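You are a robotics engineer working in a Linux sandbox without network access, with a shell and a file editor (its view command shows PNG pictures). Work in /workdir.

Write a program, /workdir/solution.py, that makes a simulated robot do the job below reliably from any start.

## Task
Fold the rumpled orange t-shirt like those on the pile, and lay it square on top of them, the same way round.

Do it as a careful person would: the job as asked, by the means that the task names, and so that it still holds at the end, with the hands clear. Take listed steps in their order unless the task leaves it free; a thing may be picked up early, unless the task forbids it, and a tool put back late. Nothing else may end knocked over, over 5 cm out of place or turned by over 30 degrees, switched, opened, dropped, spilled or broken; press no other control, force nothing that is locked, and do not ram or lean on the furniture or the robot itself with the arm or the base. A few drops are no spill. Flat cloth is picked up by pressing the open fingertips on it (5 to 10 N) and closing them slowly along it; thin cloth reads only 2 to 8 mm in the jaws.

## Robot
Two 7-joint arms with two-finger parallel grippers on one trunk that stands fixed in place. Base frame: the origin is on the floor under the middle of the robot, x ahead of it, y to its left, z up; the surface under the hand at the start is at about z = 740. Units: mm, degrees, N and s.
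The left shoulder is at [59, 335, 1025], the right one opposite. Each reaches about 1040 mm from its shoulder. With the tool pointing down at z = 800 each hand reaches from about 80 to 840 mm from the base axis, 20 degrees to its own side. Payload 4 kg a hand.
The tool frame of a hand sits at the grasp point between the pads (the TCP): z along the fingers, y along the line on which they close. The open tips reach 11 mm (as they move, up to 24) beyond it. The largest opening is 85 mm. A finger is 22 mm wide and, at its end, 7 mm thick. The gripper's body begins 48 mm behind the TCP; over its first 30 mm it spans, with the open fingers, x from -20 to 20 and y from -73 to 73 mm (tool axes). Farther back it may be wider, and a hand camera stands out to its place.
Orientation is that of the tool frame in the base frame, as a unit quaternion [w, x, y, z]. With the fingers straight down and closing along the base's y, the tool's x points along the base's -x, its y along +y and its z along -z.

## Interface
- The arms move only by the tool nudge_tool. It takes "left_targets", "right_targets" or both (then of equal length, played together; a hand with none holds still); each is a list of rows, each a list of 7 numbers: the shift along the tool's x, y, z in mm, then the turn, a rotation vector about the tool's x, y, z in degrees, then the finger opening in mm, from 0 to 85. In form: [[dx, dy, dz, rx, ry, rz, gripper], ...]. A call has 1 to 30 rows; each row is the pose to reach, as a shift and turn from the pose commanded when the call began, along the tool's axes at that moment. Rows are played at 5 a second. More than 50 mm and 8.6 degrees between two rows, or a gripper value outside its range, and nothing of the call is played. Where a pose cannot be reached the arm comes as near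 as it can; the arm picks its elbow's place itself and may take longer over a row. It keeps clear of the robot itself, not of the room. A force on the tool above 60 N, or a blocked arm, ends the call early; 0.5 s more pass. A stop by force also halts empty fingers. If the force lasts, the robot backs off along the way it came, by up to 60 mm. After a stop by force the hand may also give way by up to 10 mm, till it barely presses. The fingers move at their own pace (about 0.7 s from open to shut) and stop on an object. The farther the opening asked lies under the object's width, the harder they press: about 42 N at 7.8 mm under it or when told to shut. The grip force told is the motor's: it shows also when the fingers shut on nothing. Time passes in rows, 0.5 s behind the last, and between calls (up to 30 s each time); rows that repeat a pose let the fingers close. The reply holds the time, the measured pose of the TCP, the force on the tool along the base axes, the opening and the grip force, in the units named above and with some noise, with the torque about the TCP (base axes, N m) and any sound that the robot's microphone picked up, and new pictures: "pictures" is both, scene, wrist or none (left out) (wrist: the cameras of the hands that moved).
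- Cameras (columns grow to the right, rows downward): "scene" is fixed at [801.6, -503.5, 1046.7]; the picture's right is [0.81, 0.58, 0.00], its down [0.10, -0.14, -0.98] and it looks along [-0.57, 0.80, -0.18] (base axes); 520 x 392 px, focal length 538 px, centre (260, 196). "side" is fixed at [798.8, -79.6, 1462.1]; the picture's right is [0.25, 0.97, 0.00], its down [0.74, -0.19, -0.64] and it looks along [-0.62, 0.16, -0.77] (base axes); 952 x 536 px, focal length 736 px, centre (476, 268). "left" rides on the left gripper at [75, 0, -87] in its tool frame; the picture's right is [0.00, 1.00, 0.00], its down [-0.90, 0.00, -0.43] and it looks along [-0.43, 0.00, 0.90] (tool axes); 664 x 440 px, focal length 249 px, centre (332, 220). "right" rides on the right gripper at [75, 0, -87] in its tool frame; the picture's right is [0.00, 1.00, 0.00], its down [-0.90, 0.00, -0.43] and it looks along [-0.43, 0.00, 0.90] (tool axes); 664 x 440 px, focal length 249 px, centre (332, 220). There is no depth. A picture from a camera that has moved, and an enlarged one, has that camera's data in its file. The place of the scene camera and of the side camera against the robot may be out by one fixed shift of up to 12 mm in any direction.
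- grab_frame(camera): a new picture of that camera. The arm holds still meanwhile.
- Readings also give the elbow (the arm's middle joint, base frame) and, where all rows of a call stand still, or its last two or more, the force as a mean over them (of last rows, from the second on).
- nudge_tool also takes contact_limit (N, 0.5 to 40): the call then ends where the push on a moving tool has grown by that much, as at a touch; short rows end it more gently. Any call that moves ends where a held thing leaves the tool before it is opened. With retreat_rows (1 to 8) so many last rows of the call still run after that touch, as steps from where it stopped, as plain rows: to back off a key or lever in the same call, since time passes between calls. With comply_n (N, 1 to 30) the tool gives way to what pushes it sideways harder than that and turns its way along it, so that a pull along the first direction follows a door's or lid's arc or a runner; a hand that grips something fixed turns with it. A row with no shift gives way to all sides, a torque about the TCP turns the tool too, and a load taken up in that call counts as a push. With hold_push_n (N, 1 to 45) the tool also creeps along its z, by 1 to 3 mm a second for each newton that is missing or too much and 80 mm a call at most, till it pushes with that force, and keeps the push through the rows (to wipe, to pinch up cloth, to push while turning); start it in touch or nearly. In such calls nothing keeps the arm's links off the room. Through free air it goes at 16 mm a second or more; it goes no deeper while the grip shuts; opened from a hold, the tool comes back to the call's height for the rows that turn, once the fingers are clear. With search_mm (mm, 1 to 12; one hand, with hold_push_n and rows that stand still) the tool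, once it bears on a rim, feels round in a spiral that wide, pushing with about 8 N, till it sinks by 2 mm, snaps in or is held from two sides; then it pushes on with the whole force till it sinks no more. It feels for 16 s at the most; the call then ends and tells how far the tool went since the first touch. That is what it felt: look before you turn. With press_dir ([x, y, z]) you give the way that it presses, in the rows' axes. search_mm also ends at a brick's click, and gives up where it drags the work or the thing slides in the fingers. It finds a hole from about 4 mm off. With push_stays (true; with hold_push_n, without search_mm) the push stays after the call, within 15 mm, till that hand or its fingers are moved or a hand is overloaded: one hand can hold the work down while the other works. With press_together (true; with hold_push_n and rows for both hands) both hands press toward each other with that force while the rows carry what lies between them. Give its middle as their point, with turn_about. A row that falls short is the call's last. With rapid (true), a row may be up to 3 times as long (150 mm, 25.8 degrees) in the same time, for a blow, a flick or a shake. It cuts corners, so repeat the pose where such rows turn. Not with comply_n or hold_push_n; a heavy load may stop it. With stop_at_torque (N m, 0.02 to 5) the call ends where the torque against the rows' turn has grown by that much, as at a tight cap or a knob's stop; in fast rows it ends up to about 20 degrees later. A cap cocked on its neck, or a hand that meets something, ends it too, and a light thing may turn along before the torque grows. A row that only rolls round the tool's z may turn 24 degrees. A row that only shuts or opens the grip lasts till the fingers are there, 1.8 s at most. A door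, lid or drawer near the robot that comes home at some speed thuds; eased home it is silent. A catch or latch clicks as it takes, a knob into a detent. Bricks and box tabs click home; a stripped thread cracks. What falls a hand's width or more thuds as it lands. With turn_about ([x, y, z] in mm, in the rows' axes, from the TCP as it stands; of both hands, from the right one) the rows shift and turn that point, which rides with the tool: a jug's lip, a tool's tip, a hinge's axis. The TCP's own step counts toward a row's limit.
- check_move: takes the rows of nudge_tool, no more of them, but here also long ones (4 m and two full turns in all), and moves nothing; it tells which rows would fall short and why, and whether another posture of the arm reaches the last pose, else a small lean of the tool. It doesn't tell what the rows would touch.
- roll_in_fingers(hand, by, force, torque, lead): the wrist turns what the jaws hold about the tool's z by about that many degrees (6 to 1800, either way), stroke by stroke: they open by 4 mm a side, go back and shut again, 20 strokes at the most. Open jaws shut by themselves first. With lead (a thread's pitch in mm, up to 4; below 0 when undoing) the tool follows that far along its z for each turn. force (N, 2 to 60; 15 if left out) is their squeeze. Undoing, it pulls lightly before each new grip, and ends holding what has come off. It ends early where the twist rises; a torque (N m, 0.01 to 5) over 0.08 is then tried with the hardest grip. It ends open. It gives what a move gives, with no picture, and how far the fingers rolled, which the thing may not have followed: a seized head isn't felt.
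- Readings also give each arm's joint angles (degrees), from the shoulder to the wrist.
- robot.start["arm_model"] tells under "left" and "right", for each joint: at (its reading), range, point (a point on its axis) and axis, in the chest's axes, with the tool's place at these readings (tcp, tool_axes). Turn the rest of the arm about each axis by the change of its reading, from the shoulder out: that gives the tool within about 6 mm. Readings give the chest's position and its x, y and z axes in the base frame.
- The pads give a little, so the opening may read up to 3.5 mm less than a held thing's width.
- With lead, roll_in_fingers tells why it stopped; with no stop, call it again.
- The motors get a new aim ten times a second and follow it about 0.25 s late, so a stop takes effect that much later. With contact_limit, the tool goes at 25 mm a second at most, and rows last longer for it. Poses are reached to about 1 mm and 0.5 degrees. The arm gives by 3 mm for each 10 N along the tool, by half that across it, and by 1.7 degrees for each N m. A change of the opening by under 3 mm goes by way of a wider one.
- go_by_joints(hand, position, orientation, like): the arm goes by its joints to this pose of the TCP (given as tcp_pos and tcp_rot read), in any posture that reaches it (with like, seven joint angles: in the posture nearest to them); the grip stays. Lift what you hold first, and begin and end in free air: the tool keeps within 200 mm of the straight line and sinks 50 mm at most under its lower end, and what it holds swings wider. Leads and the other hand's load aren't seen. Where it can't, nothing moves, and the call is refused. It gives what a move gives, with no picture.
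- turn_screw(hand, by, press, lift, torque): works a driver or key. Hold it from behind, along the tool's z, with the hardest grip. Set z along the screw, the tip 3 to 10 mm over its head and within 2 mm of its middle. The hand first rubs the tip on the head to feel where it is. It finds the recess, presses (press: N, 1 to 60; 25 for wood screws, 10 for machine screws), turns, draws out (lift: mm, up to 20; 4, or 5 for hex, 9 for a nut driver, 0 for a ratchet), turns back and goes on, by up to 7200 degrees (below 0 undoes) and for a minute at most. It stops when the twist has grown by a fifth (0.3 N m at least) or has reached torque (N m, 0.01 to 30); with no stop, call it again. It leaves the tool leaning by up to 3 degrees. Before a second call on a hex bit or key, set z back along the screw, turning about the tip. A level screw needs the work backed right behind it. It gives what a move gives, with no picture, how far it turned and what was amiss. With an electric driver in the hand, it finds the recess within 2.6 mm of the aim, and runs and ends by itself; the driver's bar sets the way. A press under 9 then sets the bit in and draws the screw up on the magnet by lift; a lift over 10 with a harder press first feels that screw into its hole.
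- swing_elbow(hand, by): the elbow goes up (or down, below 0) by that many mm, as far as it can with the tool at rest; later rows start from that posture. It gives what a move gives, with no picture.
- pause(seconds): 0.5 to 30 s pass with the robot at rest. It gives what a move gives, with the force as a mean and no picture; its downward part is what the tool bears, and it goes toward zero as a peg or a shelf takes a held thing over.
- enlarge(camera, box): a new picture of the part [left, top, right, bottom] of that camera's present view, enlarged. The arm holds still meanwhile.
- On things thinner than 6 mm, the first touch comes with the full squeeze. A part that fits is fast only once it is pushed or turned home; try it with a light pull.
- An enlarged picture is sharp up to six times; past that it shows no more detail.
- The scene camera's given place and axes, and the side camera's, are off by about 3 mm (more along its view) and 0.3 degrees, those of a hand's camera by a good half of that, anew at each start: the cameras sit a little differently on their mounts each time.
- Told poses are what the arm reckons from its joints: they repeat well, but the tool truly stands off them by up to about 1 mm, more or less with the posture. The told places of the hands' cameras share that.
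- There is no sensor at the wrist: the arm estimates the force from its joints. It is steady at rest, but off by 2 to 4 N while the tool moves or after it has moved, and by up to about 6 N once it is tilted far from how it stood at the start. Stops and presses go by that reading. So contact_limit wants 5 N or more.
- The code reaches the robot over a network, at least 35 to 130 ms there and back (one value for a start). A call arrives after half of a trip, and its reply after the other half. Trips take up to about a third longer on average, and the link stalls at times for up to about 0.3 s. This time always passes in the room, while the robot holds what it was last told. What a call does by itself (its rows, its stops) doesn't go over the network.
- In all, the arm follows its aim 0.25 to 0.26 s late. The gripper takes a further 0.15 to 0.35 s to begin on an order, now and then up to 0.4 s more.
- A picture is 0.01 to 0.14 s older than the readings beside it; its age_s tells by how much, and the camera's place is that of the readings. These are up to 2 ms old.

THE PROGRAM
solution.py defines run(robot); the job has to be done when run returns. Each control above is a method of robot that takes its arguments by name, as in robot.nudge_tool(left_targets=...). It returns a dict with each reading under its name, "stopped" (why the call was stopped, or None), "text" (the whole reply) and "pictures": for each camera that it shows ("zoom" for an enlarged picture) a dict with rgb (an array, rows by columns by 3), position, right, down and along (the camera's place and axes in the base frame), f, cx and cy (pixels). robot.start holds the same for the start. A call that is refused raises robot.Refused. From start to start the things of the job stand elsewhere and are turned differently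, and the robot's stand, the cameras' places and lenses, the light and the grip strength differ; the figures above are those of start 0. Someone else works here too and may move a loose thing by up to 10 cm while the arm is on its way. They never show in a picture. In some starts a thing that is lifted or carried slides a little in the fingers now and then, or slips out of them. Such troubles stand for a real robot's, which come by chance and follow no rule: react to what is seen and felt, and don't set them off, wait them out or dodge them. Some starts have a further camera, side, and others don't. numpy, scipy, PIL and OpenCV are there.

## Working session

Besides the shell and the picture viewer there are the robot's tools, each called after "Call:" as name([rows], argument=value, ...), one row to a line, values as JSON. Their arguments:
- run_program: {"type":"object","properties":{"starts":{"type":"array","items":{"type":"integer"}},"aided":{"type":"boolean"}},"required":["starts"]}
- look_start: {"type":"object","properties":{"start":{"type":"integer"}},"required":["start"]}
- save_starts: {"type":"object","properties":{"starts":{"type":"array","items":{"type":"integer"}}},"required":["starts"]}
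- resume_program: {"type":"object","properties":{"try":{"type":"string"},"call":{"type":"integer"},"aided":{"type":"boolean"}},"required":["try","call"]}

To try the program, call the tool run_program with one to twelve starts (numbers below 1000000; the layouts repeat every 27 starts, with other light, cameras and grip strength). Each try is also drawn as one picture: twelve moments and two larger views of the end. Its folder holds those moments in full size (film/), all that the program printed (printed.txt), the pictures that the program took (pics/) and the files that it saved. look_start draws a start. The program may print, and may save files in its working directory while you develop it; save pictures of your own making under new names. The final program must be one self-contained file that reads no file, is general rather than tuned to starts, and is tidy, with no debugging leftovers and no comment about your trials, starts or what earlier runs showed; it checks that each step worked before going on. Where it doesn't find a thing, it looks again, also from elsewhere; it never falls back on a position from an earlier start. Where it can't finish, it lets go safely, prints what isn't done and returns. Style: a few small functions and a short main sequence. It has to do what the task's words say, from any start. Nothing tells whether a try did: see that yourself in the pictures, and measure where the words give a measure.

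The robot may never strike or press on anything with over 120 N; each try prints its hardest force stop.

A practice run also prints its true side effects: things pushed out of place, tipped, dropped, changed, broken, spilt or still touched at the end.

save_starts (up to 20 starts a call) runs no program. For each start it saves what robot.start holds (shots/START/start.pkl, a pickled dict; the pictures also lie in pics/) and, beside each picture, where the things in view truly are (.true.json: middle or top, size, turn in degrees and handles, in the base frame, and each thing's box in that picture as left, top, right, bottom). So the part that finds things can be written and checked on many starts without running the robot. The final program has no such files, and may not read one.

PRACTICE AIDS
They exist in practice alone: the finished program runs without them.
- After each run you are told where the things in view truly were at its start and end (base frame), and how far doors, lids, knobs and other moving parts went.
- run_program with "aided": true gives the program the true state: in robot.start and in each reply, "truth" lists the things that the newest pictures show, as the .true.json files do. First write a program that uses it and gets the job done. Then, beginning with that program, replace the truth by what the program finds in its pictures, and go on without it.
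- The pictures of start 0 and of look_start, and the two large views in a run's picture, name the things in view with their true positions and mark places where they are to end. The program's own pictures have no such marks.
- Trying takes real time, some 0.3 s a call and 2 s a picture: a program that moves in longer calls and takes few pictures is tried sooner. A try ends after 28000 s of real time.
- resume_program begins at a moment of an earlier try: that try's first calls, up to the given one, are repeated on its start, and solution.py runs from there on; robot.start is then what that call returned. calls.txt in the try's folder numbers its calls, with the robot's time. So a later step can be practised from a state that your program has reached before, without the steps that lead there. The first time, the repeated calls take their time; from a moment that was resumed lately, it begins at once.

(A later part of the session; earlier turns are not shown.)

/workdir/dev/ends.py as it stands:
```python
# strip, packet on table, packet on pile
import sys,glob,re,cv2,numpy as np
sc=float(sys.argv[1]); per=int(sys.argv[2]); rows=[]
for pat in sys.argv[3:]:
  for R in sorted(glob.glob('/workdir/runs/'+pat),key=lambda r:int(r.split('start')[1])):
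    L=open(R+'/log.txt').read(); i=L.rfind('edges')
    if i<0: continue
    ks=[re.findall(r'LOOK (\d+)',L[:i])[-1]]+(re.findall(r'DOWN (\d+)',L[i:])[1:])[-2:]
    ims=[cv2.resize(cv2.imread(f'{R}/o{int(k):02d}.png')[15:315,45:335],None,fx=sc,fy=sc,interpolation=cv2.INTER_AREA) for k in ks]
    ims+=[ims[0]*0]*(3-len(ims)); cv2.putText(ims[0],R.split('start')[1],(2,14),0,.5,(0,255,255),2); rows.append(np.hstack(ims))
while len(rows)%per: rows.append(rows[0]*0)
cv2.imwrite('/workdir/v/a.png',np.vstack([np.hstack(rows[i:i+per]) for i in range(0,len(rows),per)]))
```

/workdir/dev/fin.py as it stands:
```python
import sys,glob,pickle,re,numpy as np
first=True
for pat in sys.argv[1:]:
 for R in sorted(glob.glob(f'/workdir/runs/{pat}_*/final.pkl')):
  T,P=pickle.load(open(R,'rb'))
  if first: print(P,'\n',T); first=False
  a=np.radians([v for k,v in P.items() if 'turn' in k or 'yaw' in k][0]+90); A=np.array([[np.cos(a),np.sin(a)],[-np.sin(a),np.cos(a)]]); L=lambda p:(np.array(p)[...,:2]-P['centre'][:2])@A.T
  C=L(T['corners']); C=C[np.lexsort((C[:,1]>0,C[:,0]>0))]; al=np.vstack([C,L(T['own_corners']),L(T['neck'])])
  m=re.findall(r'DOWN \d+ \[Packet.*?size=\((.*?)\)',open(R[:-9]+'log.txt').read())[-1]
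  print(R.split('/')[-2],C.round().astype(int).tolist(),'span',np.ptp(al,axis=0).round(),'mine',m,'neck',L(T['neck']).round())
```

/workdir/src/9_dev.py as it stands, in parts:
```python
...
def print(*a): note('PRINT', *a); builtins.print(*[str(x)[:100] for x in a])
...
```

Call:
run_program(starts=[75,76,77,78,79,80,81,82,83,84,85,96], aided=true)

```text
start 75: the program ran to its end; ended at 282 s after 120 calls; force stops 0; side effects: none; picture: runs/053_start75/film.png
truly, at the start (base frame, mm): orange t-shirt middle [514.0, 12.0, 764.0], its own corners (two of the hem, then the upper outer ends) [[446.0, 0.0, 741.0], [472.0, 3.0, 742.0], [548.0, -34.0, 741.0], [437.0, 120.0, 741.0]], the middle of its top edge [560.0, 62.0, 742.0], 21% lying open; folded orange t-shirt middle [537.0, 391.0, 771.0], turned -104.0 degrees; folded orange t-shirt middle [547.0, 389.0, 750.0], turned -107.0 degrees; green plug middle [521.0, -391.0, 746.0], turned -90.0 degrees
truly, at the end (base frame, mm): orange t-shirt middle [529.0, 395.0, 792.0], its own corners (two of the hem, then the upper outer ends) [[655.0, 408.0, 793.0], [630.0, 309.0, 791.0], [508.0, 394.0, 788.0], [504.0, 425.0, 786.0]], the middle of its top edge [633.0, 370.0, 788.0], 29% lying open; folded orange t-shirt middle [537.0, 391.0, 771.0], turned -104.0 degrees; folded orange t-shirt middle [547.0, 389.0, 750.0], turned -107.0 degrees
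truly, parts that move: brown mailer right inner wall turns from 90 (shut) to 0 (open) degrees: 0 at the start, 0 to 0 on the way, 0 at the end; brown mailer right wall top turns from 90 (shut) to 0 (open) degrees: 0 at the start, 0 to 0 on the way, 0 at the end; brown mailer right back ear turns from 90 (shut) to 0 (open) degrees: 0 at the start, 0 to 0 on the way, 0 at the end; brown mailer right lid wing turns from 90 (shut) to 0 (open) degrees: 0 at the start, 0 to 0 on the way, 0 at the end; brown mailer right outer wall turns from 90 (shut) to 0 (open) degrees: -0 at the start, -0 to -0 on the way, -0 at the end; brown mailer right front ear turns from 90 (shut) to 0 (open) degrees: -0 at the start, -0 to -0 on the way, -0 at the end; brown mailer tuck flap turns from 90 (shut) to 0 (open) degrees: -0 at the start, -0 to -0 on the way, -0 at the end; brown mailer lid turns from 90 (shut) to 0 (open) degrees: -0 at the start, -0 to -0 on the way, -0 at the end

start 76: the program ran to its end; ended at 288 s after 120 calls; force stops 0; side effects: none; picture: runs/053_start76/film.png
truly, at the start (base frame, mm): orange t-shirt middle [454.0, -1.0, 764.0], its own corners (two of the hem, then the upper outer ends) [[388.0, -21.0, 741.0], [413.0, -14.0, 742.0], [493.0, -42.0, 741.0], [365.0, 97.0, 741.0]], the middle of its top edge [494.0, 54.0, 742.0], 21% lying open; folded orange t-shirt middle [440.0, 384.0, 771.0], turned -102.0 degrees; folded orange t-shirt middle [450.0, 381.0, 750.0], turned -105.0 degrees; green plug middle [471.0, -391.0, 746.0], turned -90.0 degrees
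truly, at the end (base frame, mm): orange t-shirt middle [423.0, 391.0, 795.0], its own corners (two of the hem, then the upper outer ends) [[560.0, 401.0, 791.0], [538.0, 319.0, 805.0], [384.0, 366.0, 789.0], [393.0, 410.0, 787.0]], the middle of its top edge [518.0, 366.0, 796.0], 27% lying open; folded orange t-shirt middle [440.0, 384.0, 771.0], turned -102.0 degrees
truly, parts that move: brown mailer right inner wall turns from 90 (shut) to 0 (open) degrees: 0 at the start, 0 to 0 on the way, 0 at the end; brown mailer right wall top turns from 90 (shut) to 0 (open) degrees: 0 at the start, 0 to 0 on the way, 0 at the end; brown mailer right back ear turns from 90 (shut) to 0 (open) degrees: 0 at the start, 0 to 0 on the way, 0 at the end; brown mailer right outer wall turns from 90 (shut) to 0 (open) degrees: -0 at the start, -0 to -0 on the way, -0 at the end; brown mailer right lid wing turns from 90 (shut) to 0 (open) degrees: 0 at the start, 0 to 0 on the way, 0 at the end; brown mailer right front ear turns from 90 (shut) to 0 (open) degrees: -0 at the start, -0 to -0 on the way, -0 at the end; brown mailer lid turns from 90 (shut) to 0 (open) degrees: -0 at the start, -0 to -0 on the way, -0 at the end; brown mailer back wall turns from 90 (shut) to 0 (open) degrees: -0 at the start, -0 to -0 on the way, -0 at the end

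start 77: the program ran to its end; ended at 289 s after 120 calls; force stops 0; side effects: none; picture: runs/053_start77/film.png
truly, at the start (base frame, mm): orange t-shirt middle [568.0, 94.0, 764.0], its own corners (two of the hem, then the upper outer ends) [[503.0, 70.0, 741.0], [527.0, 78.0, 742.0], [609.0, 56.0, 741.0], [472.0, 186.0, 741.0]], the middle of its top edge [603.0, 152.0, 742.0], 21% lying open; green plug middle [571.0, -391.0, 746.0], turned -90.0 degrees; folded orange t-shirt middle [582.0, 455.0, 771.0], turned -74.0 degrees; folded orange t-shirt middle [592.0, 468.0, 750.0], turned -77.0 degrees
truly, at the end (base frame, mm): orange t-shirt middle [575.0, 462.0, 793.0], its own corners (two of the hem, then the upper outer ends) [[697.0, 500.0, 799.0], [697.0, 441.0, 790.0], [568.0, 441.0, 786.0], [544.0, 483.0, 789.0]], the middle of its top edge [673.0, 483.0, 795.0], 28% lying open; folded orange t-shirt middle [582.0, 455.0, 771.0], turned -74.0 degrees
truly, parts that move: brown mailer right inner wall turns from 90 (shut) to 0 (open) degrees: 0 at the start, 0 to 0 on the way, 0 at the end; brown mailer right wall top turns from 90 (shut) to 0 (open) degrees: 0 at the start, 0 to 0 on the way, 0 at the end; brown mailer right back ear turns from 90 (shut) to 0 (open) degrees: 0 at the start, 0 to 0 on the way, 0 at the end; brown mailer right lid wing turns from 90 (shut) to 0 (open) degrees: 0 at the start, 0 to 0 on the way, 0 at the end; brown mailer right outer wall turns from 90 (shut) to 0 (open) degrees: -0 at the start, -0 to -0 on the way, -0 at the end; brown mailer right front ear turns from 90 (shut) to 0 (open) degrees: -0 at the start, -0 to -0 on the way, -0 at the end; brown mailer lid turns from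 90 (shut) to 0 (open) degrees: -0 at the start, -0 to -0 on the way, -0 at the end; brown mailer tuck flap turns from 90 (shut) to 0 (open) degrees: -0 at the start, -0 to -0 on the way, -0 at the end

start 78: the program ran to its end; ended at 308 s after 131 calls; force stops 0; side effects: none; picture: runs/053_start78/film.png
truly, at the start (base frame, mm): orange t-shirt middle [537.0, 183.0, 764.0], its own corners (two of the hem, then the upper outer ends) [[468.0, 192.0, 741.0], [494.0, 187.0, 742.0], [555.0, 129.0, 741.0], [496.0, 308.0, 741.0]], the middle of its top edge [595.0, 217.0, 742.0], 21% lying open; folded orange t-shirt middle [572.0, 443.0, 771.0], turned -75.0 degrees; folded orange t-shirt middle [582.0, 456.0, 750.0], turned -77.0 degrees; green plug middle [571.0, -291.0, 746.0], turned -90.0 degrees
truly, at the end (base frame, mm): orange t-shirt middle [564.0, 445.0, 793.0], its own corners (two of the hem, then the upper outer ends) [[675.0, 520.0, 800.0], [700.0, 407.0, 799.0], [549.0, 441.0, 786.0], [525.0, 481.0, 790.0]], the middle of its top edge [655.0, 487.0, 794.0], 30% lying open; folded orange t-shirt middle [572.0, 443.0, 771.0], turned -75.0 degrees; folded orange t-shirt middle [582.0, 456.0, 750.0], turned -77.0 degrees
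truly, parts that move: brown mailer right inner wall turns from 90 (shut) to 0 (open) degrees: 0 at the start, 0 to 0 on the way, 0 at the end; brown mailer right wall top turns from 90 (shut) to 0 (open) degrees: 0 at the start, 0 to 0 on the way, 0 at the end; brown mailer right back ear turns from 90 (shut) to 0 (open) degrees: 0 at the start, 0 to 0 on the way, 0 at the end; brown mailer right outer wall turns from 90 (shut) to 0 (open) degrees: -0 at the start, -0 to -0 on the way, -0 at the end; brown mailer right lid wing turns from 90 (shut) to 0 (open) degrees: 0 at the start, 0 to 0 on the way, 0 at the end; brown mailer right front ear turns from 90 (shut) to 0 (open) degrees: -0 at the start, -0 to -0 on the way, -0 at the end; brown mailer back wall turns from 90 (shut) to 0 (open) degrees: -0 at the start, -0 to -0 on the way, -0 at the end; brown mailer lid turns from 90 (shut) to 0 (open) degrees: -0 at the start, -0 to -0 on the way, -0 at the end

start 79: the program ran to its end; ended at 328 s after 131 calls; force stops 0; side effects: none; picture: runs/053_start79/film.png
truly, at the start (base frame, mm): orange t-shirt middle [611.0, -21.0, 764.0], its own corners (two of the hem, then the upper outer ends) [[542.0, -20.0, 741.0], [568.0, -21.0, 742.0], [636.0, -72.0, 741.0], [556.0, 99.0, 741.0]], the middle of its top edge [665.0, 20.0, 742.0], 21% lying open; folded orange t-shirt middle [570.0, 443.0, 771.0], turned -90.0 degrees; green plug middle [621.0, -441.0, 746.0], turned -90.0 degrees; folded orange t-shirt middle [579.0, 447.0, 750.0], turned -92.0 degrees
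truly, at the end (base frame, mm): orange t-shirt middle [558.0, 452.0, 792.0], its own corners (two of the hem, then the upper outer ends) [[684.0, 490.0, 794.0], [677.0, 378.0, 801.0], [553.0, 482.0, 791.0], [523.0, 462.0, 787.0]], the middle of its top edge [665.0, 453.0, 787.0], 29% lying open; folded orange t-shirt middle [570.0, 443.0, 771.0], turned -90.0 degrees; folded orange t-shirt middle [579.0, 447.0, 750.0], turned -92.0 degrees
truly, parts that move: brown mailer right inner wall turns from 90 (shut) to 0 (open) degrees: 0 at the start, 0 to 0 on the way, 0 at the end; brown mailer right wall top turns from 90 (shut) to 0 (open) degrees: 0 at the start, 0 to 0 on the way, 0 at the end; brown mailer right outer wall turns from 90 (shut) to 0 (open) degrees: -0 at the start, -0 to -0 on the way, -0 at the end; brown mailer right back ear turns from 90 (shut) to 0 (open) degrees: 0 at the start, 0 to 0 on the way, 0 at the end; brown mailer right lid wing turns from 90 (shut) to 0 (open) degrees: 0 at the start, 0 to 0 on the way, 0 at the end; brown mailer right front ear turns from 90 (shut) to 0 (open) degrees: -0 at the start, -0 to -0 on the way, -0 at the end; brown mailer back wall turns from 90 (shut) to 0 (open) degrees: -0 at the start, -0 to -0 on the way, -0 at the end; brown mailer lid turns from 90 (shut) to 0 (open) degrees: -0 at the start, -0 to -0 on the way, -0 at the end

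start 80: the program ran to its end; ended at 329 s after 131 calls; force stops 0; side effects: none; picture: runs/053_start80/film.png
truly, at the start (base frame, mm): orange t-shirt middle [567.0, 103.0, 764.0], its own corners (two of the hem, then the upper outer ends) [[498.0, 95.0, 741.0], [524.0, 97.0, 742.0], [598.0, 55.0, 741.0], [497.0, 215.0, 741.0]], the middle of its top edge [615.0, 150.0, 742.0], 21% lying open; folded orange t-shirt middle [597.0, 487.0, 771.0], turned -82.0 degrees; folded orange t-shirt middle [608.0, 499.0, 750.0], turned -84.0 degrees; green plug middle [571.0, -291.0, 746.0], turned -90.0 degrees
truly, at the end (base frame, mm): orange t-shirt middle [585.0, 488.0, 794.0], its own corners (two of the hem, then the upper outer ends) [[711.0, 501.0, 799.0], [715.0, 453.0, 797.0], [558.0, 504.0, 803.0], [559.0, 507.0, 794.0]], the middle of its top edge [683.0, 491.0, 795.0], 27% lying open; folded orange t-shirt middle [597.0, 487.0, 771.0], turned -82.0 degrees
truly, parts that move: brown mailer right inner wall turns from 90 (shut) to 0 (open) degrees: 0 at the start, 0 to 0 on the way, 0 at the end; brown mailer right wall top turns from 90 (shut) to 0 (open) degrees: 0 at the start, 0 to 0 on the way, 0 at the end; brown mailer right back ear turns from 90 (shut) to 0 (open) degrees: 0 at the start, 0 to 0 on the way, 0 at the end; brown mailer right lid wing turns from 90 (shut) to 0 (open) degrees: 0 at the start, 0 to 0 on the way, 0 at the end; brown mailer right outer wall turns from 90 (shut) to 0 (open) degrees: -0 at the start, -0 to -0 on the way, -0 at the end

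start 81: the program ran to its end; ended at 317 s after 130 calls; force stops 0; side effects: none; picture: runs/053_start81/film.png
truly, at the start (base frame, mm): orange t-shirt middle [485.0, -40.0, 764.0], its own corners (two of the hem, then the upper outer ends) [[416.0, -38.0, 741.0], [442.0, -39.0, 742.0], [509.0, -91.0, 741.0], [432.0, 81.0, 741.0]], the middle of its top edge [540.0, 0.0, 742.0], 21% lying open; folded orange t-shirt middle [468.0, 375.0, 771.0], turned -104.0 degrees; folded orange t-shirt middle [478.0, 373.0, 750.0], turned -106.0 degrees; green plug middle [521.0, -441.0, 746.0], turned -90.0 degrees
truly, at the end (base frame, mm): orange t-shirt middle [463.0, 379.0, 792.0], its own corners (two of the hem, then the upper outer ends) [[586.0, 368.0, 799.0], [571.0, 307.0, 795.0], [466.0, 410.0, 806.0], [454.0, 387.0, 791.0]], the middle of its top edge [558.0, 361.0, 793.0], 29% lying open; folded orange t-shirt middle [468.0, 375.0, 771.0], turned -104.0 degrees; folded orange t-shirt middle [478.0, 373.0, 750.0], turned -106.0 degrees
truly, parts that move: brown mailer right inner wall turns from 90 (shut) to 0 (open) degrees: 0 at the start, 0 to 0 on the way, 0 at the end; brown mailer right wall top turns from 90 (shut) to 0 (open) degrees: 0 at the start, 0 to 0 on the way, 0 at the end; brown mailer right outer wall turns from 90 (shut) to 0 (open) degrees: -0 at the start, -0 to -0 on the way, -0 at the end; brown mailer right back ear turns from 90 (shut) to 0 (open) degrees: 0 at the start, 0 to 0 on the way, 0 at the end; brown mailer right lid wing turns from 90 (shut) to 0 (open) degrees: 0 at the start, 0 to 0 on the way, 0 at the end; brown mailer right front ear turns from 90 (shut) to 0 (open) degrees: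 -0 at the start, -0 to -0 on the way, -0 at the end; brown mailer front wall turns from 90 (shut) to 0 (open) degrees: 0 at the start, 0 to 0 on the way, 0 at the end; brown mailer lid turns from 90 (shut) to 0 (open) degrees: -0 at the start, -0 to -0 on the way, -0 at the end

start 82: the program ran to its end; ended at 327 s after 131 calls; force stops 0; side effects: none; picture: runs/053_start82/film.png
truly, at the start (base frame, mm): orange t-shirt middle [441.0, 24.0, 764.0], its own corners (two of the hem, then the upper outer ends) [[372.0, 33.0, 741.0], [398.0, 28.0, 742.0], [460.0, -30.0, 741.0], [400.0, 150.0, 741.0]], the middle of its top edge [499.0, 58.0, 742.0], 21% lying open; folded orange t-shirt middle [424.0, 302.0, 771.0], turned -105.0 degrees; folded orange t-shirt middle [434.0, 301.0, 750.0], turned -108.0 degrees; green plug middle [471.0, -441.0, 746.0], turned -90.0 degrees
truly, at the end (base frame, mm): orange t-shirt middle [413.0, 300.0, 794.0], its own corners (two of the hem, then the upper outer ends) [[569.0, 340.0, 792.0], [520.0, 230.0, 796.0], [380.0, 281.0, 786.0], [367.0, 361.0, 790.0]], the middle of its top edge [511.0, 274.0, 787.0], 28% lying open; folded orange t-shirt middle [424.0, 302.0, 771.0], turned -105.0 degrees; folded orange t-shirt middle [434.0, 301.0, 750.0], turned -108.0 degrees
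truly, parts that move: brown mailer right inner wall turns from 90 (shut) to 0 (open) degrees: 0 at the start, 0 to 0 on the way, 0 at the end; brown mailer right wall top turns from 90 (shut) to 0 (open) degrees: 0 at the start, 0 to 0 on the way, 0 at the end; brown mailer right outer wall turns from 90 (shut) to 0 (open) degrees: -0 at the start, -0 to -0 on the way, -0 at the end; brown mailer right back ear turns from 90 (shut) to 0 (open) degrees: 0 at the start, 0 to 0 on the way, 0 at the end; brown mailer right front ear turns from 90 (shut) to 0 (open) degrees: -0 at the start, -0 to -0 on the way, -0 at the end; brown mailer right lid wing turns from 90 (shut) to 0 (open) degrees: 0 at the start, 0 to 0 on the way, 0 at the end

start 83: the program ran to its end; ended at 336 s after 131 calls; force stops 0; side effects: none; picture: runs/053_start83/film.png
truly, at the start (base frame, mm): orange t-shirt middle [551.0, 86.0, 764.0], its own corners (two of the hem, then the upper outer ends) [[487.0, 58.0, 741.0], [511.0, 68.0, 742.0], [594.0, 49.0, 741.0], [451.0, 173.0, 741.0]], the middle of its top edge [583.0, 145.0, 742.0], 21% lying open; folded orange t-shirt middle [504.0, 452.0, 771.0], turned -112.0 degrees; folded orange t-shirt middle [514.0, 455.0, 750.0], turned -114.0 degrees
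truly, at the end (base frame, mm): orange t-shirt middle [497.0, 459.0, 794.0], its own corners (two of the hem, then the upper outer ends) [[617.0, 441.0, 790.0], [582.0, 374.0, 791.0], [468.0, 481.0, 793.0], [490.0, 432.0, 786.0]], the middle of its top edge [602.0, 429.0, 792.0], 28% lying open; folded orange t-shirt middle [504.0, 452.0, 771.0], turned -112.0 degrees; folded orange t-shirt middle [514.0, 455.0, 750.0], turned -114.0 degrees
truly, parts that move: brown mailer right inner wall turns from 90 (shut) to 0 (open) degrees: 0 at the start, 0 to 0 on the way, 0 at the end; brown mailer right wall top turns from 90 (shut) to 0 (open) degrees: 0 at the start, 0 to 0 on the way, 0 at the end; brown mailer right outer wall turns from 90 (shut) to 0 (open) degrees: -0 at the start, -0 to -0 on the way, -0 at the end; brown mailer right back ear turns from 90 (shut) to 0 (open) degrees: 0 at the start, 0 to 0 on the way, 0 at the end; brown mailer right lid wing turns from 90 (shut) to 0 (open) degrees: 0 at the start, 0 to 0 on the way, 0 at the end; brown mailer right front ear turns from 90 (shut) to 0 (open) degrees: -0 at the start, -0 to -0 on the way, -0 at the end; brown mailer lid turns from 90 (shut) to 0 (open) degrees: -0 at the start, -0 to -0 on the way, -0 at the end; brown mailer back wall turns from 90 (shut) to 0 (open) degrees: -0 at the start, -0 to -0 on the way, -0 at the end

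start 84: the program ran to its end; ended at 329 s after 133 calls; force stops 0; side effects: none; picture: runs/053_start84/film.png
truly, at the start (base frame, mm): orange t-shirt middle [444.0, 299.0, 764.0], its own corners (two of the hem, then the upper outer ends) [[379.0, 273.0, 741.0], [404.0, 282.0, 742.0], [486.0, 261.0, 741.0], [346.0, 388.0, 741.0]], the middle of its top edge [478.0, 357.0, 742.0], 20% lying open; folded orange t-shirt middle [541.0, 629.0, 771.0], turned -103.0 degrees; folded orange t-shirt middle [551.0, 626.0, 750.0], turned -106.0 degrees; green plug middle [521.0, -141.0, 746.0], turned -90.0 degrees; sensor carton middle [540.0, 928.0, 750.0], turned -76.0 degrees
truly, at the end (base frame, mm): orange t-shirt middle [540.0, 627.0, 794.0], its own corners (two of the hem, then the upper outer ends) [[676.0, 641.0, 782.0], [649.0, 543.0, 800.0], [519.0, 606.0, 786.0], [525.0, 685.0, 793.0]], the middle of its top edge [645.0, 606.0, 795.0], 27% lying open; folded orange t-shirt middle [541.0, 628.0, 771.0], turned -103.0 degrees; folded orange t-shirt middle [551.0, 626.0, 750.0], turned -106.0 degrees
truly, parts that move: brown mailer right inner wall turns from 90 (shut) to 0 (open) degrees: 0 at the start, 0 to 0 on the way, 0 at the end; brown mailer right wall top turns from 90 (shut) to 0 (open) degrees: 0 at the start, 0 to 0 on the way, 0 at the end; brown mailer right back ear turns from 90 (shut) to 0 (open) degrees: 0 at the start, 0 to 0 on the way, 0 at the end; brown mailer right lid wing turns from 90 (shut) to 0 (open) degrees: 0 at the start, 0 to 0 on the way, 0 at the end; brown mailer right outer wall turns from 90 (shut) to 0 (open) degrees: -0 at the start, -0 to -0 on the way, -0 at the end

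start 85: the program ran to its end; ended at 291 s after 120 calls; force stops 0; side effects: none; picture: runs/053_start85/film.png
truly, at the start (base frame, mm): orange t-shirt middle [557.0, -25.0, 764.0], its own corners (two of the hem, then the upper outer ends) [[489.0, -37.0, 741.0], [514.0, -33.0, 742.0], [591.0, -71.0, 741.0], [481.0, 83.0, 741.0]], the middle of its top edge [603.0, 25.0, 742.0], 21% lying open; folded orange t-shirt middle [576.0, 413.0, 771.0], turned -105.0 degrees; folded orange t-shirt middle [586.0, 413.0, 750.0], turned -108.0 degrees; green plug middle [621.0, -441.0, 746.0], turned -90.0 degrees
truly, at the end (base frame, mm): orange t-shirt middle [559.0, 422.0, 793.0], its own corners (two of the hem, then the upper outer ends) [[702.0, 420.0, 801.0], [665.0, 348.0, 791.0], [526.0, 421.0, 789.0], [538.0, 440.0, 792.0]], the middle of its top edge [652.0, 410.0, 795.0], 29% lying open; folded orange t-shirt middle [576.0, 413.0, 771.0], turned -105.0 degrees
truly, parts that move: brown mailer right inner wall turns from 90 (shut) to 0 (open) degrees: 0 at the start, 0 to 0 on the way, 0 at the end; brown mailer right wall top turns from 90 (shut) to 0 (open) degrees: 0 at the start, 0 to 0 on the way, 0 at the end; brown mailer right outer wall turns from 90 (shut) to 0 (open) degrees: -0 at the start, -0 to -0 on the way, -0 at the end; brown mailer right back ear turns from 90 (shut) to 0 (open) degrees: 0 at the start, 0 to 0 on the way, 0 at the end; brown mailer right lid wing turns from 90 (shut) to 0 (open) degrees: 0 at the start, 0 to 0 on the way, 0 at the end; brown mailer right front ear turns from 90 (shut) to 0 (open) degrees: -0 at the start, -0 to -0 on the way, -0 at the end; brown mailer back wall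 turns from 90 (shut) to 0 (open) degrees: -0 at the start, -0 to -0 on the way, -0 at the end; brown mailer lid turns from 90 (shut) to 0 (open) degrees: -0 at the start, -0 to -0 on the way, -0 at the end

start 96: the program ran to its end; ended at 329 s after 131 calls; force stops 0; side effects: none; picture: runs/053_start96/film.png
truly, at the start (base frame, mm): orange t-shirt middle [607.0, -166.0, 764.0], its own corners (two of the hem, then the upper outer ends) [[548.0, -201.0, 741.0], [570.0, -189.0, 742.0], [655.0, -196.0, 741.0], [497.0, -93.0, 741.0]], the middle of its top edge [631.0, -103.0, 742.0], 20% lying open; green plug middle [621.0, -641.0, 746.0], turned -90.0 degrees; folded orange t-shirt middle [559.0, 105.0, 771.0], turned -63.0 degrees; folded orange t-shirt middle [566.0, 113.0, 750.0], turned -66.0 degrees
truly, at the end (base frame, mm): orange t-shirt middle [556.0, 109.0, 793.0], its own corners (two of the hem, then the upper outer ends) [[649.0, 168.0, 783.0], [683.0, 117.0, 790.0], [547.0, 148.0, 800.0], [567.0, 81.0, 786.0]], the middle of its top edge [658.0, 152.0, 789.0], 27% lying open; folded orange t-shirt middle [559.0, 105.0, 771.0], turned -63.0 degrees; folded orange t-shirt middle [566.0, 113.0, 750.0], turned -66.0 degrees
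truly, parts that move: brown mailer right inner wall turns from 90 (shut) to 0 (open) degrees: 0 at the start, 0 to 0 on the way, 0 at the end; brown mailer right wall top turns from 90 (shut) to 0 (open) degrees: 0 at the start, 0 to 0 on the way, 0 at the end; brown mailer right outer wall turns from 90 (shut) to 0 (open) degrees: -0 at the start, -0 to -0 on the way, -0 at the end; brown mailer right back ear turns from 90 (shut) to 0 (open) degrees: 0 at the start, 0 to 0 on the way, 0 at the end; brown mailer right lid wing turns from 90 (shut) to 0 (open) degrees: 0 at the start, 0 to 0 on the way, 0 at the end; brown mailer right front ear turns from 90 (shut) to 0 (open) degrees: -0 at the start, -0 to -0 on the way, -0 at the end; brown mailer back wall turns from 90 (shut) to 0 (open) degrees: -0 at the start, -0 to -0 on the way, -0 at the end; brown mailer front wall turns from 90 (shut) to 0 (open) degrees: 0 at the start, 0 to 0 on the way, 0 at the end
```

```bash
cd /workdir; python3 dev/fin.py 053 | tail -n +3; for r in runs/053_*; do echo $r $(grep -hE 'VARIANT|result|PRINT|CRASH' $r/log.txt | cut -d' ' -f2- | cut -c1-100); done; python3 dev/ends.py 0.68 3 '053_*'
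```

```text
053_start75 [[-114, -106], [-103, 113], [109, -113], [117, 103]] span [231. 226.] mine [236.3, 216.7] neck [98.  3.]
053_start76 [[-115, -89], [-112, 106], [101, -87], [110, 101]] span [229. 195.] mine [233.9, 202.4] neck [80. -1.]
053_start77 [[-110, -96], [-94, 127], [110, -100], [119, 94]] span [233. 227.] mine [232.6, 211. ] neck [95.  2.]
053_start78 [[-105, -103], [-110, 112], [106, -117], [108, 99]] span [229. 230.] mine [238.7, 226.8] neck [92. 21.]
053_start79 [[-114, -97], [-108, 124], [114, -101], [108, 106]] span [228. 225.] mine [240.6, 215.9] neck [95. 10.]
053_start80 [[-114, -87], [-107, 116], [110, -114], [124, 73]] span [239. 230.] mine [237.1, 199.6] neck [86. -8.]
053_start81 [[-113, -100], [-104, 114], [129, -87], [122, 88]] span [242. 215.] mine [238.2, 213.1] neck [91.  8.]
053_start82 [[-110, -107], [-105, 92], [120, -105], [114, 96]] span [240. 203.] mine [236.8, 213.3] neck [91. -5.]
053_start83 [[-113, -95], [-110, 107], [116, -94], [98, 102]] span [228. 202.] mine [228.9, 212.3] neck [99. 15.]
053_start84 [[-102, -111], [-98, 108], [125, -96], [113, 105]] span [230. 218.] mine [233.7, 208.7] neck [106.   2.]
053_start85 [[-115, -101], [-124, 100], [116, -93], [114, 102]] span [244. 203.] mine [246.8, 218.4] neck [74. 17.]
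053_start96 [[-113, -93], [-90, 118], [112, -94], [115, 95]] span [229. 212.] mine [228.4, 212.7] neck [110.  -3.]
runs/053_start75 VARIANT 0 0 result [5.2 6.9] [ 7. 11.8] 0.953 -0.831 [1.7 2.9]
runs/053_start76 VARIANT 0 0 result [5.4 1.9] [ 5.6 -1.6] 0.945 -0.783 [2.6 6.3]
runs/053_start77 VARIANT 0 0 result [ 7.1 12.3] [6.7 9.2] 0.902 -2.229 [7.7 6.6]
runs/053_start78 VARIANT 0 1 result [ 7. 13.] [10.2 22.5] 0.918 1.429 [5.7 0.9]
runs/053_start79 VARIANT 0 1 result [ 7. 14.9] [11.7 13.3] 0.926 0.162 [-1.5 8.9]
runs/053_start80 VARIANT 0 1 result [ 8.9 -0.4] [ 8.8 -4.8] 0.926 -1.537 [ 1.2 -5.5]
runs/053_start81 VARIANT 1 1 result [8.7 7.4] [9.1 8.9] 0.922 1.832 [6.5 5.9]
runs/053_start82 VARIANT 1 0 result [7.4 8.1] [7.4 8.9] 0.915 1.324 [ 5.9 -14.1]
runs/053_start83 VARIANT 0 1 result [0.5 7.7] [0.2 7.5] 0.949 2.929 [-0.1 3.8]
runs/053_start84 VARIANT 0 1 result [8.7 5.2] [3.8 3.6] 0.897 0.892 [11.6 -6.7]
runs/053_start85 VARIANT 0 1 result [ 8.9 12.1] [17.1 13.2] 0.912 2.356 [-6.4 19.9]
runs/053_start96 VARIANT 0 0 result [ 5.2 10.6] [0. 7.7] 0.913 -2.382 [5.6 4.6]
```

View /workdir/v/a.png

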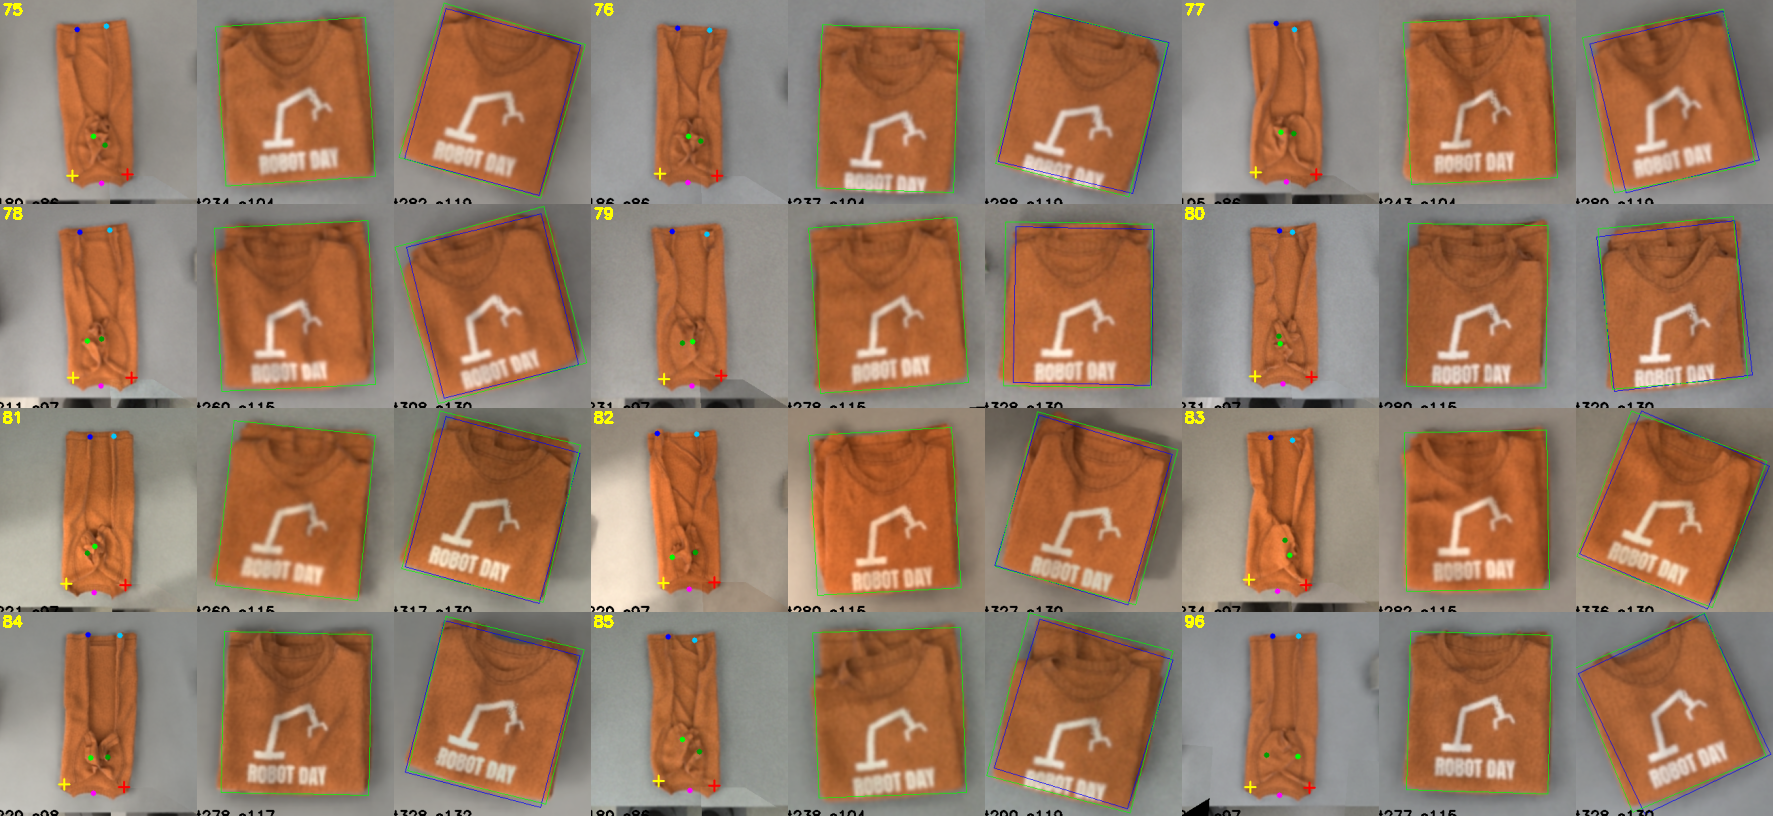

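```bash
cd /workdir && cp -r src src_v53 && cat > dev/lap.py <<'E'
import sys,glob,re,numpy as np,ast
np.set_printoptions(precision=0,suppress=True)
for pat in sys.argv[1:]:
 for R in sorted(glob.glob(f'/workdir/runs/{pat}_*')):
  L=open(R+'/log.txt').read()
  if 'halved' not in L: continue
  i=L.rfind('halved'); H=np.array(ast.literal_eval(L[i+7:L.index('\n',i)])); j=L.rfind('edges',0,i); l=L[j:L.index('\n',j)]; S=np.array(ast.literal_eval(l[l.index('[['):]))
  k=L.rfind("hold_push_n",0,i); w=re.findall(r' w([\d.]+)',L[k:])[:2]; pos=[int(x) for x in re.findall(r'[lr]: \[ *(-?\d+)',L[k:])[:4]]
  out=[]
  for m in re.findall(r'DOWN \d+ \[Packet\(origin=\(\[(.*?)\]\), angle=(\S+), size=\(\[(.*?)\].*?(\{.*\})',L[i:])[1:]:
    T=ast.literal_eval(m[3]); a=np.radians(float(m[1])); u=np.array([np.cos(a),np.sin(a),0]); out.append((round((np.array(T['neck'])-np.mean(T['own_corners'][:2],0))@u),round(float(m[2].split(',')[0])),round(T['top_z'])))
  print(R[-11:],re.search(r'VARIANT (\d)',L)[1],'strip neck',S[4,0],'hem',S[:2,0].mean(),'sleeves',S[2:4,0],'w',w,'travel',pos[2]-pos[0],pos[3]-pos[1],'x',pos[2],'| halved hem',H[:2,0].mean(),'lap',H[4,0]-H[:2,0].mean(),out)
E
python3 dev/lap.py 050 053
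```

```text
050_start54 0 strip neck 18 hem 476.0 sleeves [112 151] w ['3.6', '4.0'] travel 378 380 x 686 | halved hem 476.0 lap -17.0 [(-18, 236, 773), (-21, 236, 813)]
050_start55 1 strip neck 19 hem 471.0 sleeves [149 167] w ['6.5', '2.7'] travel 370 386 x 691 | halved hem 475.5 lap -59.5 [(-16, 245, 773), (-17, 236, 811)]
050_start57 0 strip neck 16 hem 480.5 sleeves [146 149] w ['4.4', '4.4'] travel 386 371 x 691 | halved hem 474.5 lap -15.5 [(-16, 237, 773), (-1, 241, 821)]
050_start59 1 strip neck 17 hem 472.0 sleeves [142 142] w ['6.5', '4.7'] travel 375 376 x 689 | halved hem 472.5 lap -19.5 [(-22, 238, 775), (-21, 234, 813)]
050_start64 1 strip neck 30 hem 485.0 sleeves [183 157] w ['3.2', '4.3'] travel 366 382 x 780 | halved hem 487.0 lap -41.0 [(-27, 241, 771), (-26, 244, 811)]
050_start66 1 strip neck 27 hem 475.5 sleeves [175 161] w ['2.8', '4.0'] travel 378 374 x 781 | halved hem 473.5 lap -16.5 [(-15, 244, 777)]
050_start67 1 strip neck 13 hem 474.5 sleeves [168 165] w ['3.1', '3.5'] travel 386 389 x 696 | halved hem 472.5 lap -57.5 [(-21, 237, 775), (-12, 231, 818)]
050_start69 1 strip neck 14 hem 483.5 sleeves [152 119] w ['4.0', '6.0'] travel 382 378 x 776 | halved hem 480.5 lap -19.5 [(-21, 234, 774), (3, 241, 815)]
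050_start70 0 strip neck 26 hem 486.5 sleeves [155 172] w ['2.7', '4.0'] travel 368 388 x 684 | halved hem 486.0 lap -25.0 [(-26, 243, 774), (-26, 243, 812)]
050_start72 1 strip neck 21 hem 468.0 sleeves [163 159] w ['3.6', '3.6'] travel 368 377 x 685 | halved hem 464.0 lap -59.0 [(-15, 243, 773), (-14, 240, 811)]
050_start73 1 strip neck 16 hem 477.5 sleeves [138 173] w ['3.6', '4.4'] travel 382 372 x 772 | halved hem 481.5 lap -71.5 [(-23, 240, 773), (-23, 240, 812)]
053_start75 0 strip neck 15 hem 472.5 sleeves [126 153] w ['2.4', '4.5'] travel 373 378 x 684 | halved hem 465.5 lap -11.5 [(-12, 234, 770), (-12, 236, 811)]
053_start76 0 strip neck 16 hem 467.5 sleeves [140 153] w ['5.2', '6.1'] travel 360 369 x 676 | halved hem 471.5 lap -33.5 [(-34, 240, 772), (-32, 234, 813)]
053_start77 0 strip neck 21 hem 477.5 sleeves [163 168] w ['7.2', '4.8'] travel 355 376 x 708 | halved hem 469.0 lap -62.0 [(-15, 239, 776), (-21, 233, 815)]
053_start78 0 strip neck 21 hem 476.0 sleeves [159 154] w ['4.4', '7.2'] travel 360 373 x 708 | halved hem 474.0 lap -22.0 [(-23, 241, 773), (-25, 239, 814)]
053_start79 0 strip neck 21 hem 472.0 sleeves [149 151] w ['3.2', '4.8'] travel 376 363 x 771 | halved hem 479.5 lap -69.5 [(-13, 244, 772), (-16, 241, 811)]
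053_start80 0 strip neck 26 hem 474.5 sleeves [166 144] w ['5.3', '6.7'] travel 375 371 x 727 | halved hem 478.0 lap -20.0 [(-22, 240, 774), (-29, 237, 816)]
053_start81 1 strip neck 14 hem 474.0 sleeves [130 151] w ['3.6', '2.8'] travel 381 374 x 690 | halved hem 476.0 lap -27.0 [(-29, 244, 775), (-25, 238, 812)]
053_start82 1 strip neck 20 hem 476.5 sleeves [127 114] w ['2.3', '2.7'] travel 378 381 x 689 | halved hem 475.5 lap -25.5 [(-27, 236, 772), (-29, 237, 812)]
053_start83 0 strip neck 22 hem 469.5 sleeves [171 127] w ['3.5', '4.0'] travel 356 382 x 714 | halved hem 467.5 lap -4.5 [(-5, 233, 771), (-5, 229, 813)]
053_start84 0 strip neck 21 hem 487.0 sleeves [129 124] w ['4.4', '5.3'] travel 376 375 x 696 | halved hem 481.0 lap -24.0 [(-23, 237, 773), (-20, 234, 814)]
053_start85 0 strip neck 26 hem 474.5 sleeves [140 177] w ['6.7', '6.4'] travel 339 379 x 752 | halved hem 480.0 lap -28.0 [(-27, 243, 780), (-37, 247, 821)]
053_start96 0 strip neck 18 hem 485.5 sleeves [134 133] w ['6.5', '5.9'] travel 376 373 x 771 | halved hem 480.5 lap -70.5 [(-11, 233, 773), (-4, 228, 812)]
```

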